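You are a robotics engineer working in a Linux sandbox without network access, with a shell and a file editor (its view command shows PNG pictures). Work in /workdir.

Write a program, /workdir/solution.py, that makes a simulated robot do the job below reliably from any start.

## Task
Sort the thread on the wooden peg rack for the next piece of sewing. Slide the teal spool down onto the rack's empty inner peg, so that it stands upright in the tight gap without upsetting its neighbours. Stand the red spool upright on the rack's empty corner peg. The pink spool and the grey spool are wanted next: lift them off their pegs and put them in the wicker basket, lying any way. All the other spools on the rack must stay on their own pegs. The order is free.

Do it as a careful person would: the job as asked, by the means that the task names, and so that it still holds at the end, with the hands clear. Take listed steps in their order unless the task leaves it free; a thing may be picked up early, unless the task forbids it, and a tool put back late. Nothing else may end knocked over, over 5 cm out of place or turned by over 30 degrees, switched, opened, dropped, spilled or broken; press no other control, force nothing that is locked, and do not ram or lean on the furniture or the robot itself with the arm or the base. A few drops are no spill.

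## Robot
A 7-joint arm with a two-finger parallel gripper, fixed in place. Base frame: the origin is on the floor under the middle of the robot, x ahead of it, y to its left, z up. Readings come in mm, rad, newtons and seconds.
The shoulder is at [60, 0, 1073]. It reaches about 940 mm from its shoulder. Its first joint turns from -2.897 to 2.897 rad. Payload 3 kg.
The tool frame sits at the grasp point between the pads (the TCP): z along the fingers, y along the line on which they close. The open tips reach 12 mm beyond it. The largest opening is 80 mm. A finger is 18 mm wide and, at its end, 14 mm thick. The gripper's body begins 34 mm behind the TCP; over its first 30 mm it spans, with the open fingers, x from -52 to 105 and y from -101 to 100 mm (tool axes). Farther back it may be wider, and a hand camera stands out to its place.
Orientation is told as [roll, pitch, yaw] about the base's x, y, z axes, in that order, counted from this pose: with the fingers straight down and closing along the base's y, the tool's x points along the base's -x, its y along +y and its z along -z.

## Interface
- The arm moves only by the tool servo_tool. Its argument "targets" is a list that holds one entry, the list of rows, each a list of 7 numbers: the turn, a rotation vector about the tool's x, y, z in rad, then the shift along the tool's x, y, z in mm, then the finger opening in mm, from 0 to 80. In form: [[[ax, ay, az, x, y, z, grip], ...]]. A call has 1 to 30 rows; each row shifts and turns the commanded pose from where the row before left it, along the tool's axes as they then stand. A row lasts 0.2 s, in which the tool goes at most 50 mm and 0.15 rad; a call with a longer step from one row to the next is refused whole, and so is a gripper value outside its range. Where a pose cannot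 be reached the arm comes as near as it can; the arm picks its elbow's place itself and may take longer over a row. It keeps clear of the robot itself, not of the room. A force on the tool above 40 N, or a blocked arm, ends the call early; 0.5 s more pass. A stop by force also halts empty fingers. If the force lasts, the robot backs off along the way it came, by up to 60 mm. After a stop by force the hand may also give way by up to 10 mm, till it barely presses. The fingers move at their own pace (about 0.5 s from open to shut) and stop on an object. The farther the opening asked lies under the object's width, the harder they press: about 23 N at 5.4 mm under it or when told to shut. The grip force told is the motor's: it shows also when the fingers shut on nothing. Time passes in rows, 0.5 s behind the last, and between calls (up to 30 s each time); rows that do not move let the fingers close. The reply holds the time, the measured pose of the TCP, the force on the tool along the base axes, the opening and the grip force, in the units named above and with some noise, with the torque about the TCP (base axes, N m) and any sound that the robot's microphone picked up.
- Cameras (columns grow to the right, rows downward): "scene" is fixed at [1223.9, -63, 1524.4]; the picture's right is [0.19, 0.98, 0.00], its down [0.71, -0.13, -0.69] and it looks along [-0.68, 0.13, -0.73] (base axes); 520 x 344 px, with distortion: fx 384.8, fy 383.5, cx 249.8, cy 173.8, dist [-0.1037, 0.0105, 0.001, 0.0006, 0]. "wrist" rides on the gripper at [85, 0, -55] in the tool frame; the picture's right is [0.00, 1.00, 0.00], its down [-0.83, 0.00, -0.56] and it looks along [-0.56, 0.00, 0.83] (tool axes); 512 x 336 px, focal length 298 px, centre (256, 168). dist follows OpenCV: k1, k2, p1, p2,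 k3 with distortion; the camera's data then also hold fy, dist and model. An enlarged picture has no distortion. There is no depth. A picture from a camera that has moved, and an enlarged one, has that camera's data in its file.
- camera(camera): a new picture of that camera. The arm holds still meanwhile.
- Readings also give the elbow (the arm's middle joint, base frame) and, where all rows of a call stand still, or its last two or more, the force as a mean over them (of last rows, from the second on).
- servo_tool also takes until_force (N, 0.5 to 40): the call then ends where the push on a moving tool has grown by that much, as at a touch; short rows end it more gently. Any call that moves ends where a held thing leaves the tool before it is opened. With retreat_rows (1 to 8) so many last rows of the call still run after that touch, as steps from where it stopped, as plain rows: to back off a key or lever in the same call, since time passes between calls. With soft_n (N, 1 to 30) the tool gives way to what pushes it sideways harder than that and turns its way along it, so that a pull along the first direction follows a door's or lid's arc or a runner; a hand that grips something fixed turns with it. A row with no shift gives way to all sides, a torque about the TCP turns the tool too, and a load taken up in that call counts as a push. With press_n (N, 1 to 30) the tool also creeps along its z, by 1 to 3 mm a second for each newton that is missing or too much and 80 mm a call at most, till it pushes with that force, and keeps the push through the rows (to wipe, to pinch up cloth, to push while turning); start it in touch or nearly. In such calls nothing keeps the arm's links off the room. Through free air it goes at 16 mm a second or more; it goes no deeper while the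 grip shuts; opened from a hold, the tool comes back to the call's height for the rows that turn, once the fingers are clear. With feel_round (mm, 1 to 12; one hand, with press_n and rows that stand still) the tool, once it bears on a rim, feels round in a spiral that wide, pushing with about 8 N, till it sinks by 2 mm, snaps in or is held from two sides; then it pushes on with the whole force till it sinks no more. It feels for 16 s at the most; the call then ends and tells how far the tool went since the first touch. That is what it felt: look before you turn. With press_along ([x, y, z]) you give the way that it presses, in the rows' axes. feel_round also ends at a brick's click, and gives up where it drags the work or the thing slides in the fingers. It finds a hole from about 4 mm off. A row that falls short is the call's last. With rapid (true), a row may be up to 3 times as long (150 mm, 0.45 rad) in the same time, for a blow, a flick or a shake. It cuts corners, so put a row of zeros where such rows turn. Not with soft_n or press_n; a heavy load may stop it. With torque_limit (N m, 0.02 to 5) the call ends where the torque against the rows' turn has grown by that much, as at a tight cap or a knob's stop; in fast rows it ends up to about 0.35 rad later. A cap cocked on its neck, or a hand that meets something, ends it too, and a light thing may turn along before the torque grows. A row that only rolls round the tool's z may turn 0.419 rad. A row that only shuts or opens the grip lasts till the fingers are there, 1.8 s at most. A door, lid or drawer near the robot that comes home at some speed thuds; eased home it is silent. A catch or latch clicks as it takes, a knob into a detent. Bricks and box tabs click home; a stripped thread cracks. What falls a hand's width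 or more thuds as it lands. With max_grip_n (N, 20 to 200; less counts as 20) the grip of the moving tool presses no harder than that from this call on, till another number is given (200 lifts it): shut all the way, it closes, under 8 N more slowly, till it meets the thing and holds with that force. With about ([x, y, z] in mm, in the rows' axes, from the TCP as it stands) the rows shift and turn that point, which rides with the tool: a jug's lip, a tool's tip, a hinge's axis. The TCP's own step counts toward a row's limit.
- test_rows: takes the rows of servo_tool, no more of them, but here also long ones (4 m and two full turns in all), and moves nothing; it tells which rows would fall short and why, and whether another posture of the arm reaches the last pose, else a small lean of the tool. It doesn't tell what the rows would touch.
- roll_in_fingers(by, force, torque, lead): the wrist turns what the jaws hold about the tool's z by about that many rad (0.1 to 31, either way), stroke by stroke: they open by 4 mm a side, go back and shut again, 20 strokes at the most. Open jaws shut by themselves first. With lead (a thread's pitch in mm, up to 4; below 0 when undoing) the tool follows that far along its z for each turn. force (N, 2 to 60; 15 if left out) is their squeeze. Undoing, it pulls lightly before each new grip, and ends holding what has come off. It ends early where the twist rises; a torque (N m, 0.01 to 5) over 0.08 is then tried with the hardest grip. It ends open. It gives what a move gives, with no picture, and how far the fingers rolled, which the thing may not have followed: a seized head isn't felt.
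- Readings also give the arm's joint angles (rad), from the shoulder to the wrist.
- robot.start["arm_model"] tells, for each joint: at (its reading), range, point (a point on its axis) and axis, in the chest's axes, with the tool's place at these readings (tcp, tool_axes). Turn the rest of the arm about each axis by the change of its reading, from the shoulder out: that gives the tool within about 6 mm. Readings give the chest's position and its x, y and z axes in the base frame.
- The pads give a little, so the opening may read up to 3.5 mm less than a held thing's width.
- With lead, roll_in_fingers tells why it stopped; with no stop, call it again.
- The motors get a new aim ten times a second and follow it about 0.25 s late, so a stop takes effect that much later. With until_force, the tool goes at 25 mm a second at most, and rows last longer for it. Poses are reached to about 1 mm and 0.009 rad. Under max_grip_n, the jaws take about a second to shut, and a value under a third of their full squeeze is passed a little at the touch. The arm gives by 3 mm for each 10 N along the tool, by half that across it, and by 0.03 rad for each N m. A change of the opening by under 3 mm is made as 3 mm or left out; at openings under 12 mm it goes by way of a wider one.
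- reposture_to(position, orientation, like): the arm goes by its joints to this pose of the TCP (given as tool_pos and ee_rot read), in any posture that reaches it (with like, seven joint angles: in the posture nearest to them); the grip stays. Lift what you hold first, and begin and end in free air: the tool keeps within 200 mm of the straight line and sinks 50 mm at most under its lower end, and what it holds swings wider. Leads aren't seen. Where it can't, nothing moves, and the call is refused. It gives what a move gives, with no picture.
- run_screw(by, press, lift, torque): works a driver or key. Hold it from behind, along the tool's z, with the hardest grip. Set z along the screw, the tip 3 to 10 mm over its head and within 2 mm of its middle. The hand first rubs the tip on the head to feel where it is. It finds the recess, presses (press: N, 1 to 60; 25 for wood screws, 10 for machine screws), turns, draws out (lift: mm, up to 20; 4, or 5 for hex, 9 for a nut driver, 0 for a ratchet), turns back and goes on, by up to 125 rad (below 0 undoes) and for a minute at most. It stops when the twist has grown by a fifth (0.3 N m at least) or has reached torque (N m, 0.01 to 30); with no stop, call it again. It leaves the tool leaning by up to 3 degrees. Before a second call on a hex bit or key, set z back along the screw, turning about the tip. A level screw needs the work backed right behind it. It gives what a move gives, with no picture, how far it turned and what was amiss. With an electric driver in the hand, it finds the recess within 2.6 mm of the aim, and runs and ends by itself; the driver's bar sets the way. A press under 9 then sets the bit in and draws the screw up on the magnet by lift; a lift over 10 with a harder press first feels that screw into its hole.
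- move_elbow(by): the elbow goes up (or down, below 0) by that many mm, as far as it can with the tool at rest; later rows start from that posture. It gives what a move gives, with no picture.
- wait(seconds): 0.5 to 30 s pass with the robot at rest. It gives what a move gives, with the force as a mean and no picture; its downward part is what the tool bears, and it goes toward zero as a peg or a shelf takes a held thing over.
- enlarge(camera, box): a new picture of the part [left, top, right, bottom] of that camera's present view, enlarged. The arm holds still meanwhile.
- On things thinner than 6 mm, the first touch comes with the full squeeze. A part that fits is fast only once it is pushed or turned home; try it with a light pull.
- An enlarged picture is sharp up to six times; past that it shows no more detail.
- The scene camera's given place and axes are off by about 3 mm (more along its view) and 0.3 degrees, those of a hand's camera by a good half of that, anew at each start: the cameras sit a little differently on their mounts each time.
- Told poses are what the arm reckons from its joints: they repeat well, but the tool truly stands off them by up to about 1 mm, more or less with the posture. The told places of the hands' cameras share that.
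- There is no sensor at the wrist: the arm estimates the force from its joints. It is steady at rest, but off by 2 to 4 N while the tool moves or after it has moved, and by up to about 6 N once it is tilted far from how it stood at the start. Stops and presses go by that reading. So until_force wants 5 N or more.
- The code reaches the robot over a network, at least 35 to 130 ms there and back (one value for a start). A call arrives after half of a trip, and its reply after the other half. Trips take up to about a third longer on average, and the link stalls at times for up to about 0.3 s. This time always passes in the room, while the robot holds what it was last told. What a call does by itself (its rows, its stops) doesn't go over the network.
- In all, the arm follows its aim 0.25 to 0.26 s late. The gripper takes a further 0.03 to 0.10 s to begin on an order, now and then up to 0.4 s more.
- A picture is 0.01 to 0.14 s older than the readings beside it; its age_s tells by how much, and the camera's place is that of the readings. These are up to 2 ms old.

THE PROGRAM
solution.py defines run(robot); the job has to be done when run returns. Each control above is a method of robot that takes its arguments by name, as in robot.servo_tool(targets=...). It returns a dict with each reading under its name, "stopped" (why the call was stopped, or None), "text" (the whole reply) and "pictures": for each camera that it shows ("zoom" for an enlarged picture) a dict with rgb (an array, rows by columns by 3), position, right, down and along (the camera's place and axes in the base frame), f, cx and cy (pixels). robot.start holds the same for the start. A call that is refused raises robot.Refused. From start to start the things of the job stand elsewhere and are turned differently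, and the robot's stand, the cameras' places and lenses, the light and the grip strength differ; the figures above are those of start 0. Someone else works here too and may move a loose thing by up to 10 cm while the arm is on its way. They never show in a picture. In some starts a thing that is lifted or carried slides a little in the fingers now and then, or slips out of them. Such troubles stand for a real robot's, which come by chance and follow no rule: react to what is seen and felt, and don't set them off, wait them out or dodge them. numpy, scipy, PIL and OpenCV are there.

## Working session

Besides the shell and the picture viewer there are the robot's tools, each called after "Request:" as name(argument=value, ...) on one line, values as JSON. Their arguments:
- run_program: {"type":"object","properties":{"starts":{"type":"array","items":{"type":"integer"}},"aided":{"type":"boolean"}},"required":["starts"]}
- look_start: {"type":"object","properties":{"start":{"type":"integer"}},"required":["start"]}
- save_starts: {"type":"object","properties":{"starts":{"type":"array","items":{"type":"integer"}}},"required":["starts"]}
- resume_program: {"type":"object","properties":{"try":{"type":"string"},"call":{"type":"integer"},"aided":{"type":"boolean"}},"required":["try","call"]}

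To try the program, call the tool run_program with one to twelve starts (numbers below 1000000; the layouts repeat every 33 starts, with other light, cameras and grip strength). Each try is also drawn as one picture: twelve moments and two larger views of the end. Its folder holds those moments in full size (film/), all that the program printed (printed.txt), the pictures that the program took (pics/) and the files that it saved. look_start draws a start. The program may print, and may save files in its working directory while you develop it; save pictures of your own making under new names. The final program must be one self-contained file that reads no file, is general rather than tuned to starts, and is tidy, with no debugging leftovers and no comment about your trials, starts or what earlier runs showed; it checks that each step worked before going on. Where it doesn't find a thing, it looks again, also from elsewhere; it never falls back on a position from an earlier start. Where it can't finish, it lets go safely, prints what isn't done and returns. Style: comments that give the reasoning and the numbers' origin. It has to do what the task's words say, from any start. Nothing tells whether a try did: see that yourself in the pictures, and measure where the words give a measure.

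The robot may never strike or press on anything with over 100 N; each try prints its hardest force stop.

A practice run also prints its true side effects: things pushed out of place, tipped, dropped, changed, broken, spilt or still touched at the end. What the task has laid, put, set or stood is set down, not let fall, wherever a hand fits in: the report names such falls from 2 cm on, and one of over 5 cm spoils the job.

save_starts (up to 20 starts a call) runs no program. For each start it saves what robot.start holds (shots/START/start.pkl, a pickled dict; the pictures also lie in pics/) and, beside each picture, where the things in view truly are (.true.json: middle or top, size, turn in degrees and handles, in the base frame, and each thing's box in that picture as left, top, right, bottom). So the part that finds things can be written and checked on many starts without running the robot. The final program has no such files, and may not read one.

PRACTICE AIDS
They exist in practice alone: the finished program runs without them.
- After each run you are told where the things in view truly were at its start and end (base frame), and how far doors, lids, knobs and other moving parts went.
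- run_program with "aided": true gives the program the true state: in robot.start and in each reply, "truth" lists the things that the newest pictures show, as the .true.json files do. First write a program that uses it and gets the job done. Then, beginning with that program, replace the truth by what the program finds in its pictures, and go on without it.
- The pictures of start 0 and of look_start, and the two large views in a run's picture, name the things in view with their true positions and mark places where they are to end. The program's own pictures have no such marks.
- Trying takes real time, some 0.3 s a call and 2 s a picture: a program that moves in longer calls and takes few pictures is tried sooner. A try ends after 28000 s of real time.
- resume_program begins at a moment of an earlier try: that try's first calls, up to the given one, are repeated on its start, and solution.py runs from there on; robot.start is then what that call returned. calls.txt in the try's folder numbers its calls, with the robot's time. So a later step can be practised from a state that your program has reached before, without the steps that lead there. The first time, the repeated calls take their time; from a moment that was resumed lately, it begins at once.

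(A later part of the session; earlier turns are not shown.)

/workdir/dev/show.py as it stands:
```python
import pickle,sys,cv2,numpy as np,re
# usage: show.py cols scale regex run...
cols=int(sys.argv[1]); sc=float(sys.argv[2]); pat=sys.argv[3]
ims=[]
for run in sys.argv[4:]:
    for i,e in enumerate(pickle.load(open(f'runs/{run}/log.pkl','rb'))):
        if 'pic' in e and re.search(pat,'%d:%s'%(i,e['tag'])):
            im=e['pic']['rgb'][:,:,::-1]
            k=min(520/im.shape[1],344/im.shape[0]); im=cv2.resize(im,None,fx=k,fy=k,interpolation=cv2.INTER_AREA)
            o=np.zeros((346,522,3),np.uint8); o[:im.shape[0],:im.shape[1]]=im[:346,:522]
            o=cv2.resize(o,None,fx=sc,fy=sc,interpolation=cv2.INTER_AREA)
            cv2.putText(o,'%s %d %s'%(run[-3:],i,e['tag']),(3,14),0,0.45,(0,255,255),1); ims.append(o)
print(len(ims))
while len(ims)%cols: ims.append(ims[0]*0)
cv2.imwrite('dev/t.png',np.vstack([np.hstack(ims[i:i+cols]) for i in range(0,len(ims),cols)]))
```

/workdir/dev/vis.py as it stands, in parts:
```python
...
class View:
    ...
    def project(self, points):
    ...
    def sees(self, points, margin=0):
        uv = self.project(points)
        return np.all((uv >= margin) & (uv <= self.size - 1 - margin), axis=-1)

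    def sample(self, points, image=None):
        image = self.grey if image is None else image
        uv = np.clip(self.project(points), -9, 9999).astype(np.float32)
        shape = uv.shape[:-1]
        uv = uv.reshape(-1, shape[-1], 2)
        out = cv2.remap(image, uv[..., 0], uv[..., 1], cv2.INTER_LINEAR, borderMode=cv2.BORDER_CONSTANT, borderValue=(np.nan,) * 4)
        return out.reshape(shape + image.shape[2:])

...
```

Request:
run_program(starts=[0,3,4,6], aided=true)

```text
start 0: the program ran to its end; ended at 85 s after 66 calls; force stops 0; side effects: thread red tipped; thread teal tipped; thread teal on the floor; thread teal was dropped, not set down; picture: runs/008_start0/film.png
truly, at the start (base frame, mm): thread spool middle [838.0, -157.0, 774.0], turned -85.0 degrees; front free rack peg top [776.0, 97.0, 764.0], turned -45.0 degrees; thread spool middle [595.0, 182.0, 774.0], turned 101.0 degrees; thread spool middle [691.0, 182.0, 788.0], turned -165.0 degrees; sewing basket middle [354.0, 431.0, 800.0], turned 123.0 degrees; thread spool middle [832.0, 41.0, 788.0], turned 35.0 degrees; thread spool middle [747.0, 125.0, 788.0], turned -85.0 degrees; thread spool middle [804.0, 69.0, 788.0], turned -5.0 degrees
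truly, at the end (base frame, mm): thread spool middle [651.0, -354.0, 24.0], turned -41.0 degrees; front free rack peg top [776.0, 97.0, 764.0], turned -45.0 degrees; thread spool middle [679.0, 94.0, 761.0], turned -5.0 degrees; back free rack peg top [723.0, 215.0, 764.0], turned -45.0 degrees; thread spool middle [691.0, 182.0, 788.0], turned -165.0 degrees; sewing basket middle [354.0, 431.0, 800.0], turned 123.0 degrees; thread spool middle [832.0, 41.0, 788.0], turned 35.0 degrees; thread spool middle [747.0, 125.0, 788.0], turned -85.0 degrees; thread spool middle [804.0, 69.0, 788.0], turned -5.0 degrees; thread spool middle [719.0, 154.0, 788.0], turned -125.0 degrees; thread spool middle [752.0, 186.0, 788.0], turned -5.0 degrees; thread spool middle [780.0, 158.0, 788.0], turned 35.0 degrees; thread rack middle [778.0, 128.0, 776.0], turned -45.0 degrees; thread spool middle [808.0, 130.0, 788.0], turned 75.0 degrees; tailors chalk middle [666.0, 407.0, 753.0], turned -20.0 degrees; thread spool middle [836.0, 101.0, 788.0], turned 115.0 degrees
0 ['slid 0.0', 'LOST lift 869', 'lying [ 651. -354.   24.]'] 0.1
1 ['slid -0.3', 'slid -0.6', 'LOST carry'] 18.1

start 3: the program ran to its end; ended at 26 s after 22 calls; force stops 0; side effects: thread red tipped; thread teal tipped; picture: runs/008_start3/film.png
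truly, at the start (base frame, mm): thread spool middle [426.0, 414.0, 774.0], turned -6.0 degrees; front free rack peg top [430.0, 517.0, 764.0], turned 0.0 degrees; thread spool middle [365.0, 425.0, 774.0], turned -13.0 degrees; back free rack peg top [310.0, 563.0, 764.0], turned 0.0 degrees; thread spool middle [310.0, 517.0, 788.0], turned -120.0 degrees; sewing basket middle [20.0, 480.0, 800.0], turned 0.0 degrees; thread spool middle [510.0, 517.0, 788.0], turned 80.0 degrees; thread spool middle [390.0, 517.0, 788.0], turned -40.0 degrees; thread spool middle [470.0, 517.0, 788.0], turned 40.0 degrees; thread spool middle [40.0, 465.0, 782.0], turned -43.0 degrees; thread spool middle [350.0, 517.0, 788.0], turned -80.0 degrees; thread spool middle [350.0, 563.0, 788.0], turned 40.0 degrees; thread spool middle [-30.0, 492.0, 782.0], turned -90.0 degrees; thread spool middle [390.0, 563.0, 788.0], turned 80.0 degrees; tailors chalk middle [134.0, 658.0, 753.0], turned 25.0 degrees; thread spool middle [430.0, 563.0, 788.0], turned 120.0 degrees
truly, at the end (base frame, mm): thread spool middle [408.0, 385.0, 761.0], turned -42.0 degrees; front free rack peg top [430.0, 517.0, 764.0], turned 0.0 degrees; thread spool middle [366.0, 376.0, 761.0], turned -1.0 degrees; back free rack peg top [310.0, 563.0, 764.0], turned 0.0 degrees; thread spool middle [310.0, 517.0, 788.0], turned -120.0 degrees; sewing basket middle [20.0, 480.0, 800.0], turned 0.0 degrees; thread spool middle [510.0, 517.0, 788.0], turned 80.0 degrees; thread spool middle [390.0, 517.0, 788.0], turned -40.0 degrees; thread spool middle [470.0, 517.0, 788.0], turned 40.0 degrees; thread spool middle [350.0, 517.0, 788.0], turned -80.0 degrees; thread spool middle [350.0, 563.0, 788.0],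 turned 40.0 degrees; thread spool middle [390.0, 563.0, 788.0], turned 80.0 degrees; thread spool middle [430.0, 563.0, 788.0], turned 120.0 degrees; thread rack middle [410.0, 540.0, 776.0], turned 0.0 degrees; thread spool middle [470.0, 563.0, 788.0], turned 160.0 degrees; thread spool middle [510.0, 563.0, 788.0], turned -160.0 degrees
0 ['LOST lift 854', 'lying [408. 385. 761.]'] 0.1
1 ['LOST lift 870', 'lying [366. 376. 761.]'] 0.1

start 4: the program ran to its end; ended at 108 s after 86 calls; force stops 0; side effects: none; picture: runs/008_start4/film.png
truly, at the start (base frame, mm): thread spool middle [699.0, -45.0, 774.0], turned 130.0 degrees; front free rack peg top [740.0, 132.0, 764.0], turned -45.0 degrees; thread spool middle [637.0, 84.0, 774.0], turned 150.0 degrees; back free rack peg top [688.0, 250.0, 764.0], turned -45.0 degrees; thread spool middle [655.0, 217.0, 788.0], turned -165.0 degrees; sewing basket middle [350.0, 387.0, 800.0], turned -45.0 degrees; thread spool middle [797.0, 76.0, 788.0], turned 35.0 degrees; thread spool middle [712.0, 161.0, 788.0], turned -85.0 degrees; thread spool middle [769.0, 104.0, 788.0], turned -5.0 degrees; thread spool middle [353.0, 362.0, 782.0], turned -88.0 degrees; thread spool middle [323.0, 431.0, 782.0], turned -135.0 degrees; tailors chalk middle [630.0, 442.0, 753.0], turned -20.0 degrees; thread spool middle [684.0, 189.0, 788.0], turned -125.0 degrees; thread spool middle [716.0, 221.0, 788.0], turned -5.0 degrees
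truly, at the end (base frame, mm): thread spool middle [697.0, -47.0, 774.0], turned 128.0 degrees; front free rack peg top [740.0, 132.0, 764.0], turned -45.0 degrees; thread spool middle [634.0, 83.0, 774.0], turned 157.0 degrees; thread spool middle [655.0, 217.0, 788.0], turned -165.0 degrees; sewing basket middle [350.0, 387.0, 800.0], turned -45.0 degrees; thread spool middle [797.0, 76.0, 788.0], turned 35.0 degrees; thread spool middle [712.0, 161.0, 788.0], turned -85.0 degrees; thread spool middle [769.0, 104.0, 788.0], turned -5.0 degrees; thread spool middle [684.0, 189.0, 788.0], turned -125.0 degrees; thread spool middle [745.0, 193.0, 788.0], turned 35.0 degrees; thread spool middle [773.0, 165.0, 788.0], turned 75.0 degrees; thread spool middle [716.0, 221.0, 788.0], turned -5.0 degrees; thread rack middle [742.0, 163.0, 776.0], turned -45.0 degrees; thread spool middle [801.0, 136.0, 788.0], turned 115.0 degrees; thread spool middle [829.0, 108.0, 788.0], turned 155.0 degrees; button middle [870.0, 212.0, 752.0], turned -15.0 degrees
0 ['slid -1.5', 'slid -0.3', 'slid 0.7'] 0.0
1 ['slid 0.4', 'slid 0.2', 'slid 0.1'] 0.0

start 6: the program ran to its end; ended at 77 s after 60 calls; force stops 0; side effects: thread red tipped; picture: runs/008_start6/film.png
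truly, at the start (base frame, mm): thread spool middle [499.0, 374.0, 774.0], turned -47.0 degrees; front free rack peg top [430.0, 517.0, 764.0], turned 0.0 degrees; thread spool middle [404.0, 392.0, 774.0], turned -126.0 degrees; back free rack peg top [310.0, 563.0, 764.0], turned 0.0 degrees; thread spool middle [310.0, 517.0, 788.0], turned -120.0 degrees; sewing basket middle [6.0, 431.0, 800.0], turned 3.0 degrees; thread spool middle [510.0, 517.0, 788.0], turned 80.0 degrees; thread spool middle [390.0, 517.0, 788.0], turned -40.0 degrees; thread spool middle [470.0, 517.0, 788.0], turned 40.0 degrees; thread spool middle [350.0, 517.0, 788.0], turned -80.0 degrees; thread spool middle [350.0, 563.0, 788.0], turned 40.0 degrees; thread spool middle [390.0, 563.0, 788.0], turned 80.0 degrees; thread spool middle [430.0, 563.0, 788.0], turned 120.0 degrees; thread rack middle [410.0, 540.0, 776.0], turned 0.0 degrees; thread spool middle [470.0, 563.0, 788.0], turned 160.0 degrees; thread spool middle [510.0, 563.0, 788.0], turned -160.0 degrees
truly, at the end (base frame, mm): thread spool middle [499.0, 375.0, 774.0], turned -55.0 degrees; front free rack peg top [430.0, 517.0, 764.0], turned 0.0 degrees; thread spool middle [359.0, 373.0, 761.0], turned 74.0 degrees; back free rack peg top [310.0, 563.0, 764.0], turned 0.0 degrees; thread spool middle [310.0, 517.0, 788.0], turned -120.0 degrees; sewing basket middle [6.0, 431.0, 800.0], turned 3.0 degrees; thread spool middle [510.0, 517.0, 788.0], turned 80.0 degrees; thread spool middle [390.0, 517.0, 788.0], turned -40.0 degrees; thread spool middle [470.0, 517.0, 788.0], turned 40.0 degrees; thread spool middle [350.0, 517.0, 788.0], turned -80.0 degrees; thread spool middle [390.0, 563.0, 788.0], turned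 80.0 degrees; thread spool middle [430.0, 563.0, 788.0], turned 120.0 degrees; thread rack middle [410.0, 540.0, 776.0], turned 0.0 degrees; thread spool middle [350.0, 563.0, 788.0], turned 40.0 degrees; thread spool middle [470.0, 563.0, 788.0], turned 160.0 degrees; thread spool middle [510.0, 563.0, 788.0], turned -160.0 degrees
0 ['slid 0.5', 'slid 0.1', 'slid 18.7'] 0.1
1 ['slid 32.2', 'lying [359. 373. 761.]'] 0.1
```

```bash
cd /workdir; python3 dev/show.py 5 0.6 'gripped|lifted|carried' 008_start6 008_start3; grep -c . runs/008_start6/notes.txt; for s in 0 3 6; do grep -B1 -E "left the tool" runs/008_start$s/notes.txt | sed -E 's/\] \[.*\] F/] F/; s/the held.*one//' | cut -c1-120; done
```

```text
16
43
   mv 28.4 [838.3, -157.7, 776.2] F [-1.7, -2.2, 1.6] g 23.6 23.1  []
   mv 30.6 [838.3, -158.5, 869.2] F [-1.0, -1.0, 0.5] g 0.0 17.9 stopped in row 7:  []
--
   mv 80.3 [594.1, 181.1, 870.5] F [-1.2, -1.7, -0.7] g 23.2 22.2  []
   mv 82.2 [663.9, 82.9, 869.6] F [-0.3, -2.0, 1.5] g 0.0 18.3 stopped in row 5:  ['heard: thud']
   mv 12.0 [426.2, 414.6, 775.7] F [1.5, 0.9, -1.2] g 23.6 22.2  []
   mv 13.7 [425.6, 414.4, 853.8] F [1.2, -0.3, -1.3] g 0.0 17.1 stopped in row 6:  []
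--
   mv 22.4 [364.9, 424.9, 777.1] F [1.6, 0.7, 3.1] g 22.9 22.1  []
   mv 24.4 [365.0, 424.6, 870.3] F [0.5, -2.1, -0.7] g 0.0 17.2 stopped in row 7:  []
   mv 73.2 [403.5, 392.8, 810.4] F [-0.8, -0.5, -0.4] g 23.7 0.1  []
   mv 73.8 [403.1, 392.3, 808.2] F [0.1, 0.5, -0.2] g 0.0 20.9 stopped in row 1:  []
```

View /workdir/dev/t.png

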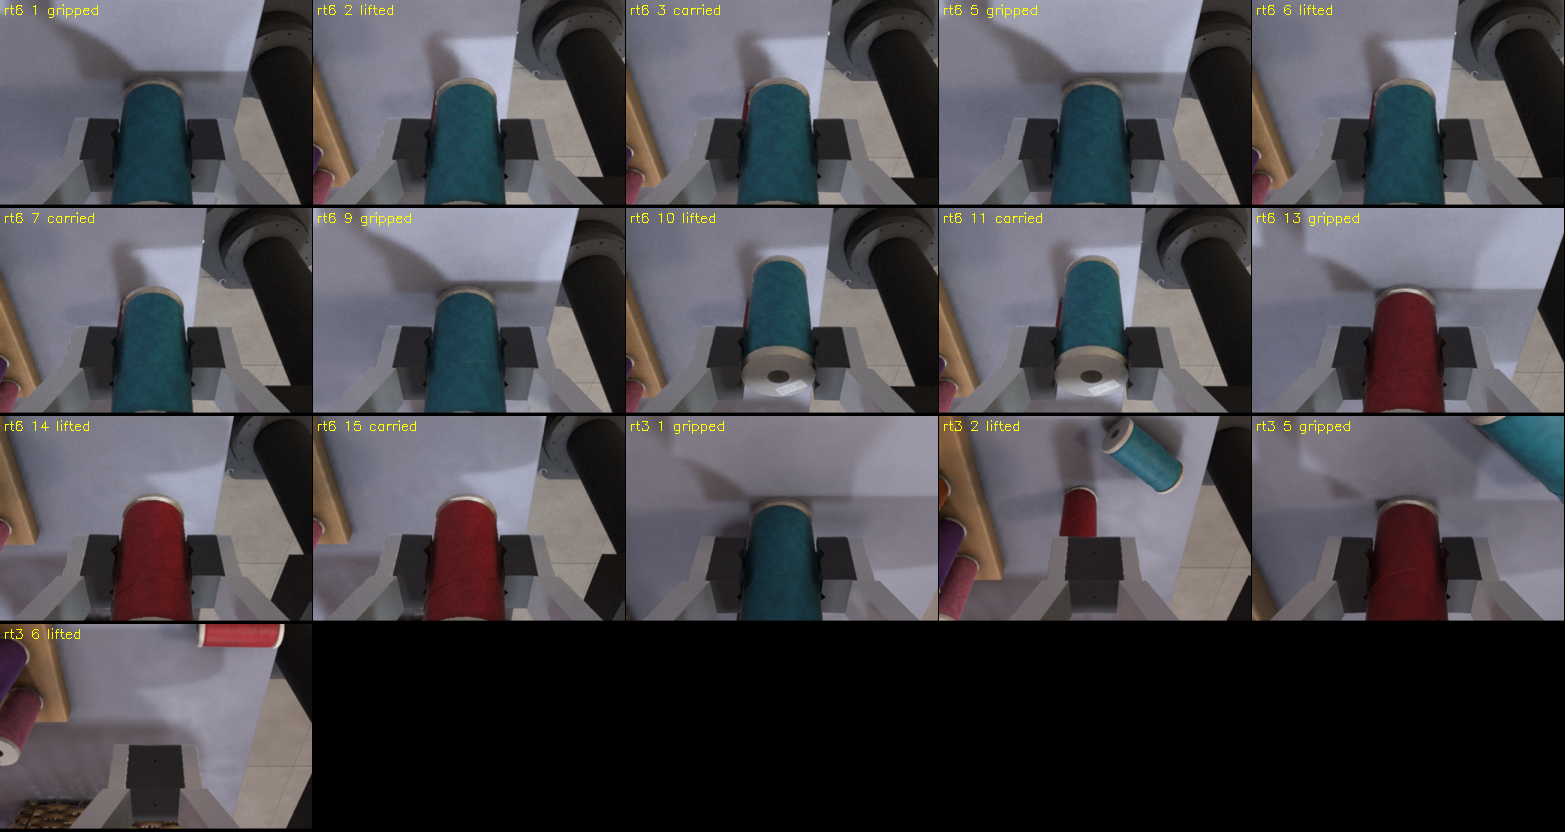

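```bash
cd /workdir; cat > dev/t2.py <<'E'
import sys,pickle,time,json; sys.path.insert(0,'dev')
from vis import *
np.set_printoptions(precision=2,suppress=True,linewidth=200)
LAY=json.load(open('dev/layouts.json'))
names=['pink','purple','orange',None,'brown','grey',None,'blue','green','yellow','black','white']
PEGS=np.array([(x,y) for y in(-23,23) for x in range(-100,101,40)],float)
def rot(a): return np.array([[np.cos(a),-np.sin(a)],[np.sin(a),np.cos(a)]])
def side(view,xy,z,others):
    to=view.pos[:2]-xy; a0=np.arctan2(to[1],to[0])
    a,h=np.meshgrid(a0+np.radians(np.linspace(-40,40,7)),np.linspace(9,36,10))
    P=np.c_[xy[0]+11*np.cos(a.ravel()),xy[1]+11*np.sin(a.ravel()),z-h.ravel()]
    ok=view.sees(P,1)
    d=view.pos-P; 
    for o in others:
        if np.hypot(*(o[:2]-xy))<5: continue
        t=np.clip(((o[:2]-P[:,:2])*d[:,:2]).sum(1)/(d[:,:2]**2).sum(1),0,(o[2]-P[:,2])/d[:,2])
        ok&=np.hypot(*(P[:,:2]+t[:,None]*d[:,:2]-o[:2]).T)>14
    uv=view.project(P); top=view.project(np.r_[xy+12*to/np.linalg.norm(to),z-3.5])
    ok&=np.linalg.norm(uv-top,axis=1)>1.5
    ok&=(z-P[:,2])*np.linalg.norm(to)/(view.pos[2]-z)>3
    if ok.sum()<10: return None
    aa=np.linspace(0,6.28,24); W=np.nanmedian(view.sample(np.c_[xy[0]+8*np.cos(aa),xy[1]+8*np.sin(aa),np.full(24,z)],view.rgb),0)
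    return np.median(view.sample(P[ok],view.rgb),0),W
for s in (0,1,2,3):
    L=pickle.load(open(f'runs/007_start{s}/log.pkl','rb')); lay=LAY[str(s)]
    pegs=np.array(lay['rack'])+PEGS@rot(lay['yaw']).T
    S=[(n,np.r_[p,812]) for n,p in zip(names,pegs) if n]+[(n,np.r_[p[:2],798]) for n,p in zip(('teal','red'),lay['loose'])]
    for e in L[:3]:
        v=View(e['pic']); out=[]
        for n,p in S:
            if not v.sees(p,8): continue
            r=side(v,p[:2],p[2],[q for _,q in S])
            if r: out.append('%s %s'%(n[:4],' '.join('%d'%x for x in 100*r[0]/r[1]))); W=r[1]
        print(s,e['tag'],W.astype(int),' | '.join(out))
E
python3 dev/t2.py
```

```text
0 survey [219 206 194] pink 62 36 45 | purp 27 17 29 | oran 64 33 15 | brow 34 23 17 | grey 42 42 43 | blue 16 19 29 | gree 21 37 21 | yell 75 61 15 | blac 18 16 14 | whit 52 52 50 | red 44 15 18
0 front [254 247 232] pink 61 35 43 | purp 29 18 36 | oran 62 33 16 | brow 35 24 18 | grey 42 41 43 | blue 17 23 43 | gree 17 29 16 | yell 69 56 14 | blac 13 11 10 | whit 54 52 51
0 side [197 187 178] pink 29 16 19 | purp 17 10 15 | oran 41 21 10 | blue 14 16 26 | gree 20 25 15 | yell 43 34 15 | red 35 9 12
1 survey [196 174 153] pink 75 42 51 | purp 35 22 42 | oran 73 38 15 | brow 37 25 18 | grey 39 38 39 | blue 17 20 34 | gree 18 30 17 | yell 74 57 13 | blac 16 13 11 | whit 46 44 43 | teal 17 35 45 | red 52 15 17
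1 front [216 195 171] pink 72 40 49 | purp 37 23 44 | oran 78 39 18 | brow 35 25 18 | grey 37 36 36 | blue 16 21 38 | gree 18 31 17 | yell 72 57 11 | blac 15 12 9 | whit 41 40 40
1 side [199 178 155] pink 34 18 21 | purp 20 12 18 | oran 46 25 10 | blue 14 15 25 | gree 21 29 16 | yell 58 47 21 | red 35 10 12
2 survey [224 210 187] pink 66 37 47 | purp 31 19 39 | oran 68 35 15 | brow 35 23 17 | grey 35 35 36 | blue 15 20 33 | gree 19 32 17 | yell 69 54 12 | blac 18 15 11 | whit 49 47 46 | teal 56 61 68
2 front [180 169 151] pink 60 34 42 | purp 32 19 41 | oran 74 38 17 | brow 34 23 16 | grey 31 27 26 | blue 15 20 38 | gree 17 30 16 | yell 68 55 11 | blac 13 11 8 | whit 42 42 41
2 side [219 206 184] pink 32 18 22 | purp 19 11 18 | oran 48 26 11 | blue 14 15 23 | gree 23 29 17 | yell 67 60 45 | teal 12 24 30
3 survey [192 179 170] pink 62 35 44 | purp 28 16 33 | oran 66 33 13 | brow 33 23 16 | grey 41 40 43 | blue 13 15 26 | gree 18 32 17 | yell 66 52 11 | blac 15 12 10 | whit 47 46 47 | teal 31 43 51 | red 47 23 26
3 front [201 187 177] pink 60 33 41 | purp 30 17 35 | oran 68 35 15 | brow 34 23 17 | grey 39 39 41 | blue 14 19 34 | gree 16 29 16 | yell 68 53 11 | blac 12 10 8 | whit 46 46 45
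3 side [195 182 172] pink 29 15 18 | purp 16 9 13 | oran 39 20 9 | blue 12 14 22 | gree 19 26 15 | yell 51 40 17 | teal 11 22 29 | red 30 9 11
```

```bash
cd /workdir; python3 - <<'E'
import pickle,cv2,numpy as np,sys,json
sys.path.insert(0,'dev')
from vis import *
LAY=json.load(open('dev/layouts.json'))
def rot(a): return np.array([[np.cos(a),-np.sin(a)],[np.sin(a),np.cos(a)]])
rows=[]
for tag in ('front','grey high','grey low'):
  ims=[]
  for s in range(4):
    L=pickle.load(open(f'runs/007_start{s}/log.pkl','rb')); lay=LAY[str(s)]
    e=[e for e in L if e['tag']==tag][0]; v=View(e['pic'])
    u=v.project(np.r_[np.array(lay['rack'])+rot(lay['yaw'])@[100,0],790]); K=3 if tag!='grey low' else 2
    ims.append(cv2.warpAffine(e['pic']['rgb'],np.array([[K,0,190-K*u[0]],[0,K,150-K*u[1]]]),(380,300),flags=cv2.INTER_CUBIC))
  rows.append(np.hstack(ims))
cv2.imwrite('dev/t.png',np.vstack(rows)[:,:,::-1])
E
```

```text
(no output)
```

View /workdir/dev/t.png

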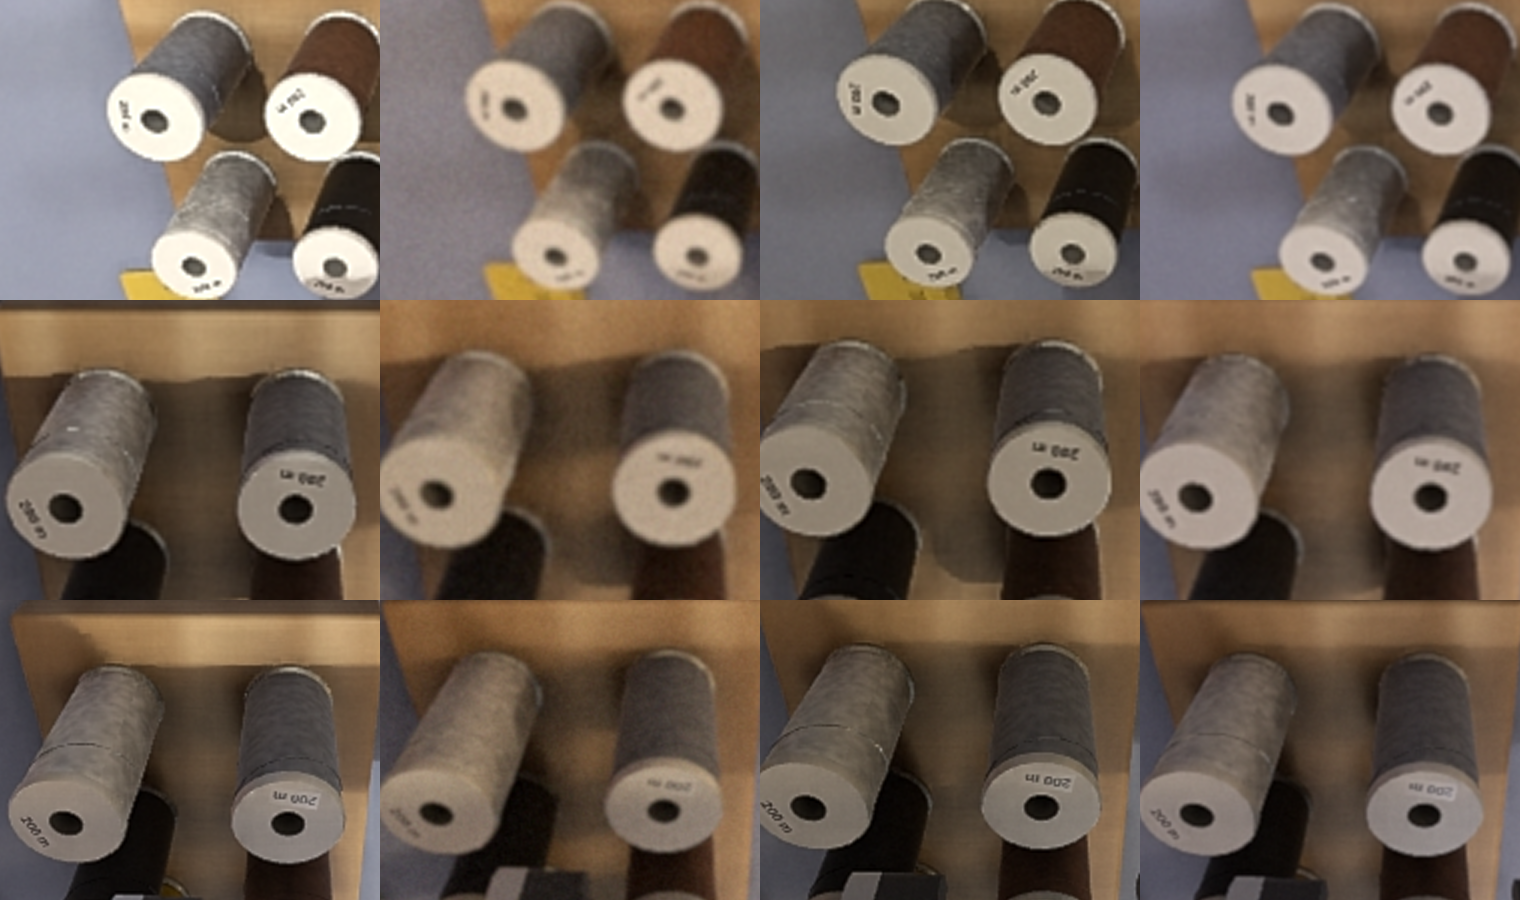

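```bash
cd /workdir; python3 - <<'E'
import pickle,cv2,numpy as np,sys,json
sys.path.insert(0,'dev')
from vis import *
LAY=json.load(open('dev/layouts.json'))
def rot(a): return np.array([[np.cos(a),-np.sin(a)],[np.sin(a),np.cos(a)]])
rows=[]
for s,tag in ((3,'pink basket high'),(2,'grey basket high')):
  ims=[]
  L=pickle.load(open(f'runs/007_start{s}/log.pkl','rb')); lay=LAY[str(s)]
  e=[e for e in L if e['tag']==tag][0]; v=View(e['pic'])
  for z in (845,758):
    X,Y=np.meshgrid(np.arange(-190,190,.5),np.arange(-130,130,.5))
    P=np.stack([X,Y],-1)@rot(np.radians(lay['byaw'])).T+lay['basket'][:2]
    im=np.nan_to_num(v.sample(np.dstack([P,np.full(X.shape,z)]),v.rgb)); im=(255*(im/255)**.7).astype(np.uint8).copy()
    for a,b,c in ((160,105,(0,255,0)),(148,93,(255,255,0)),(130,75,(255,0,255))):
        cv2.rectangle(im,(380-2*a,260-2*b),(380+2*a,260+2*b),c,1)
    ims.append(im)
  rows.append(np.hstack(ims))
cv2.imwrite('dev/t.png',np.vstack(rows)[:,:,::-1])
E
```

```text
(no output)
```

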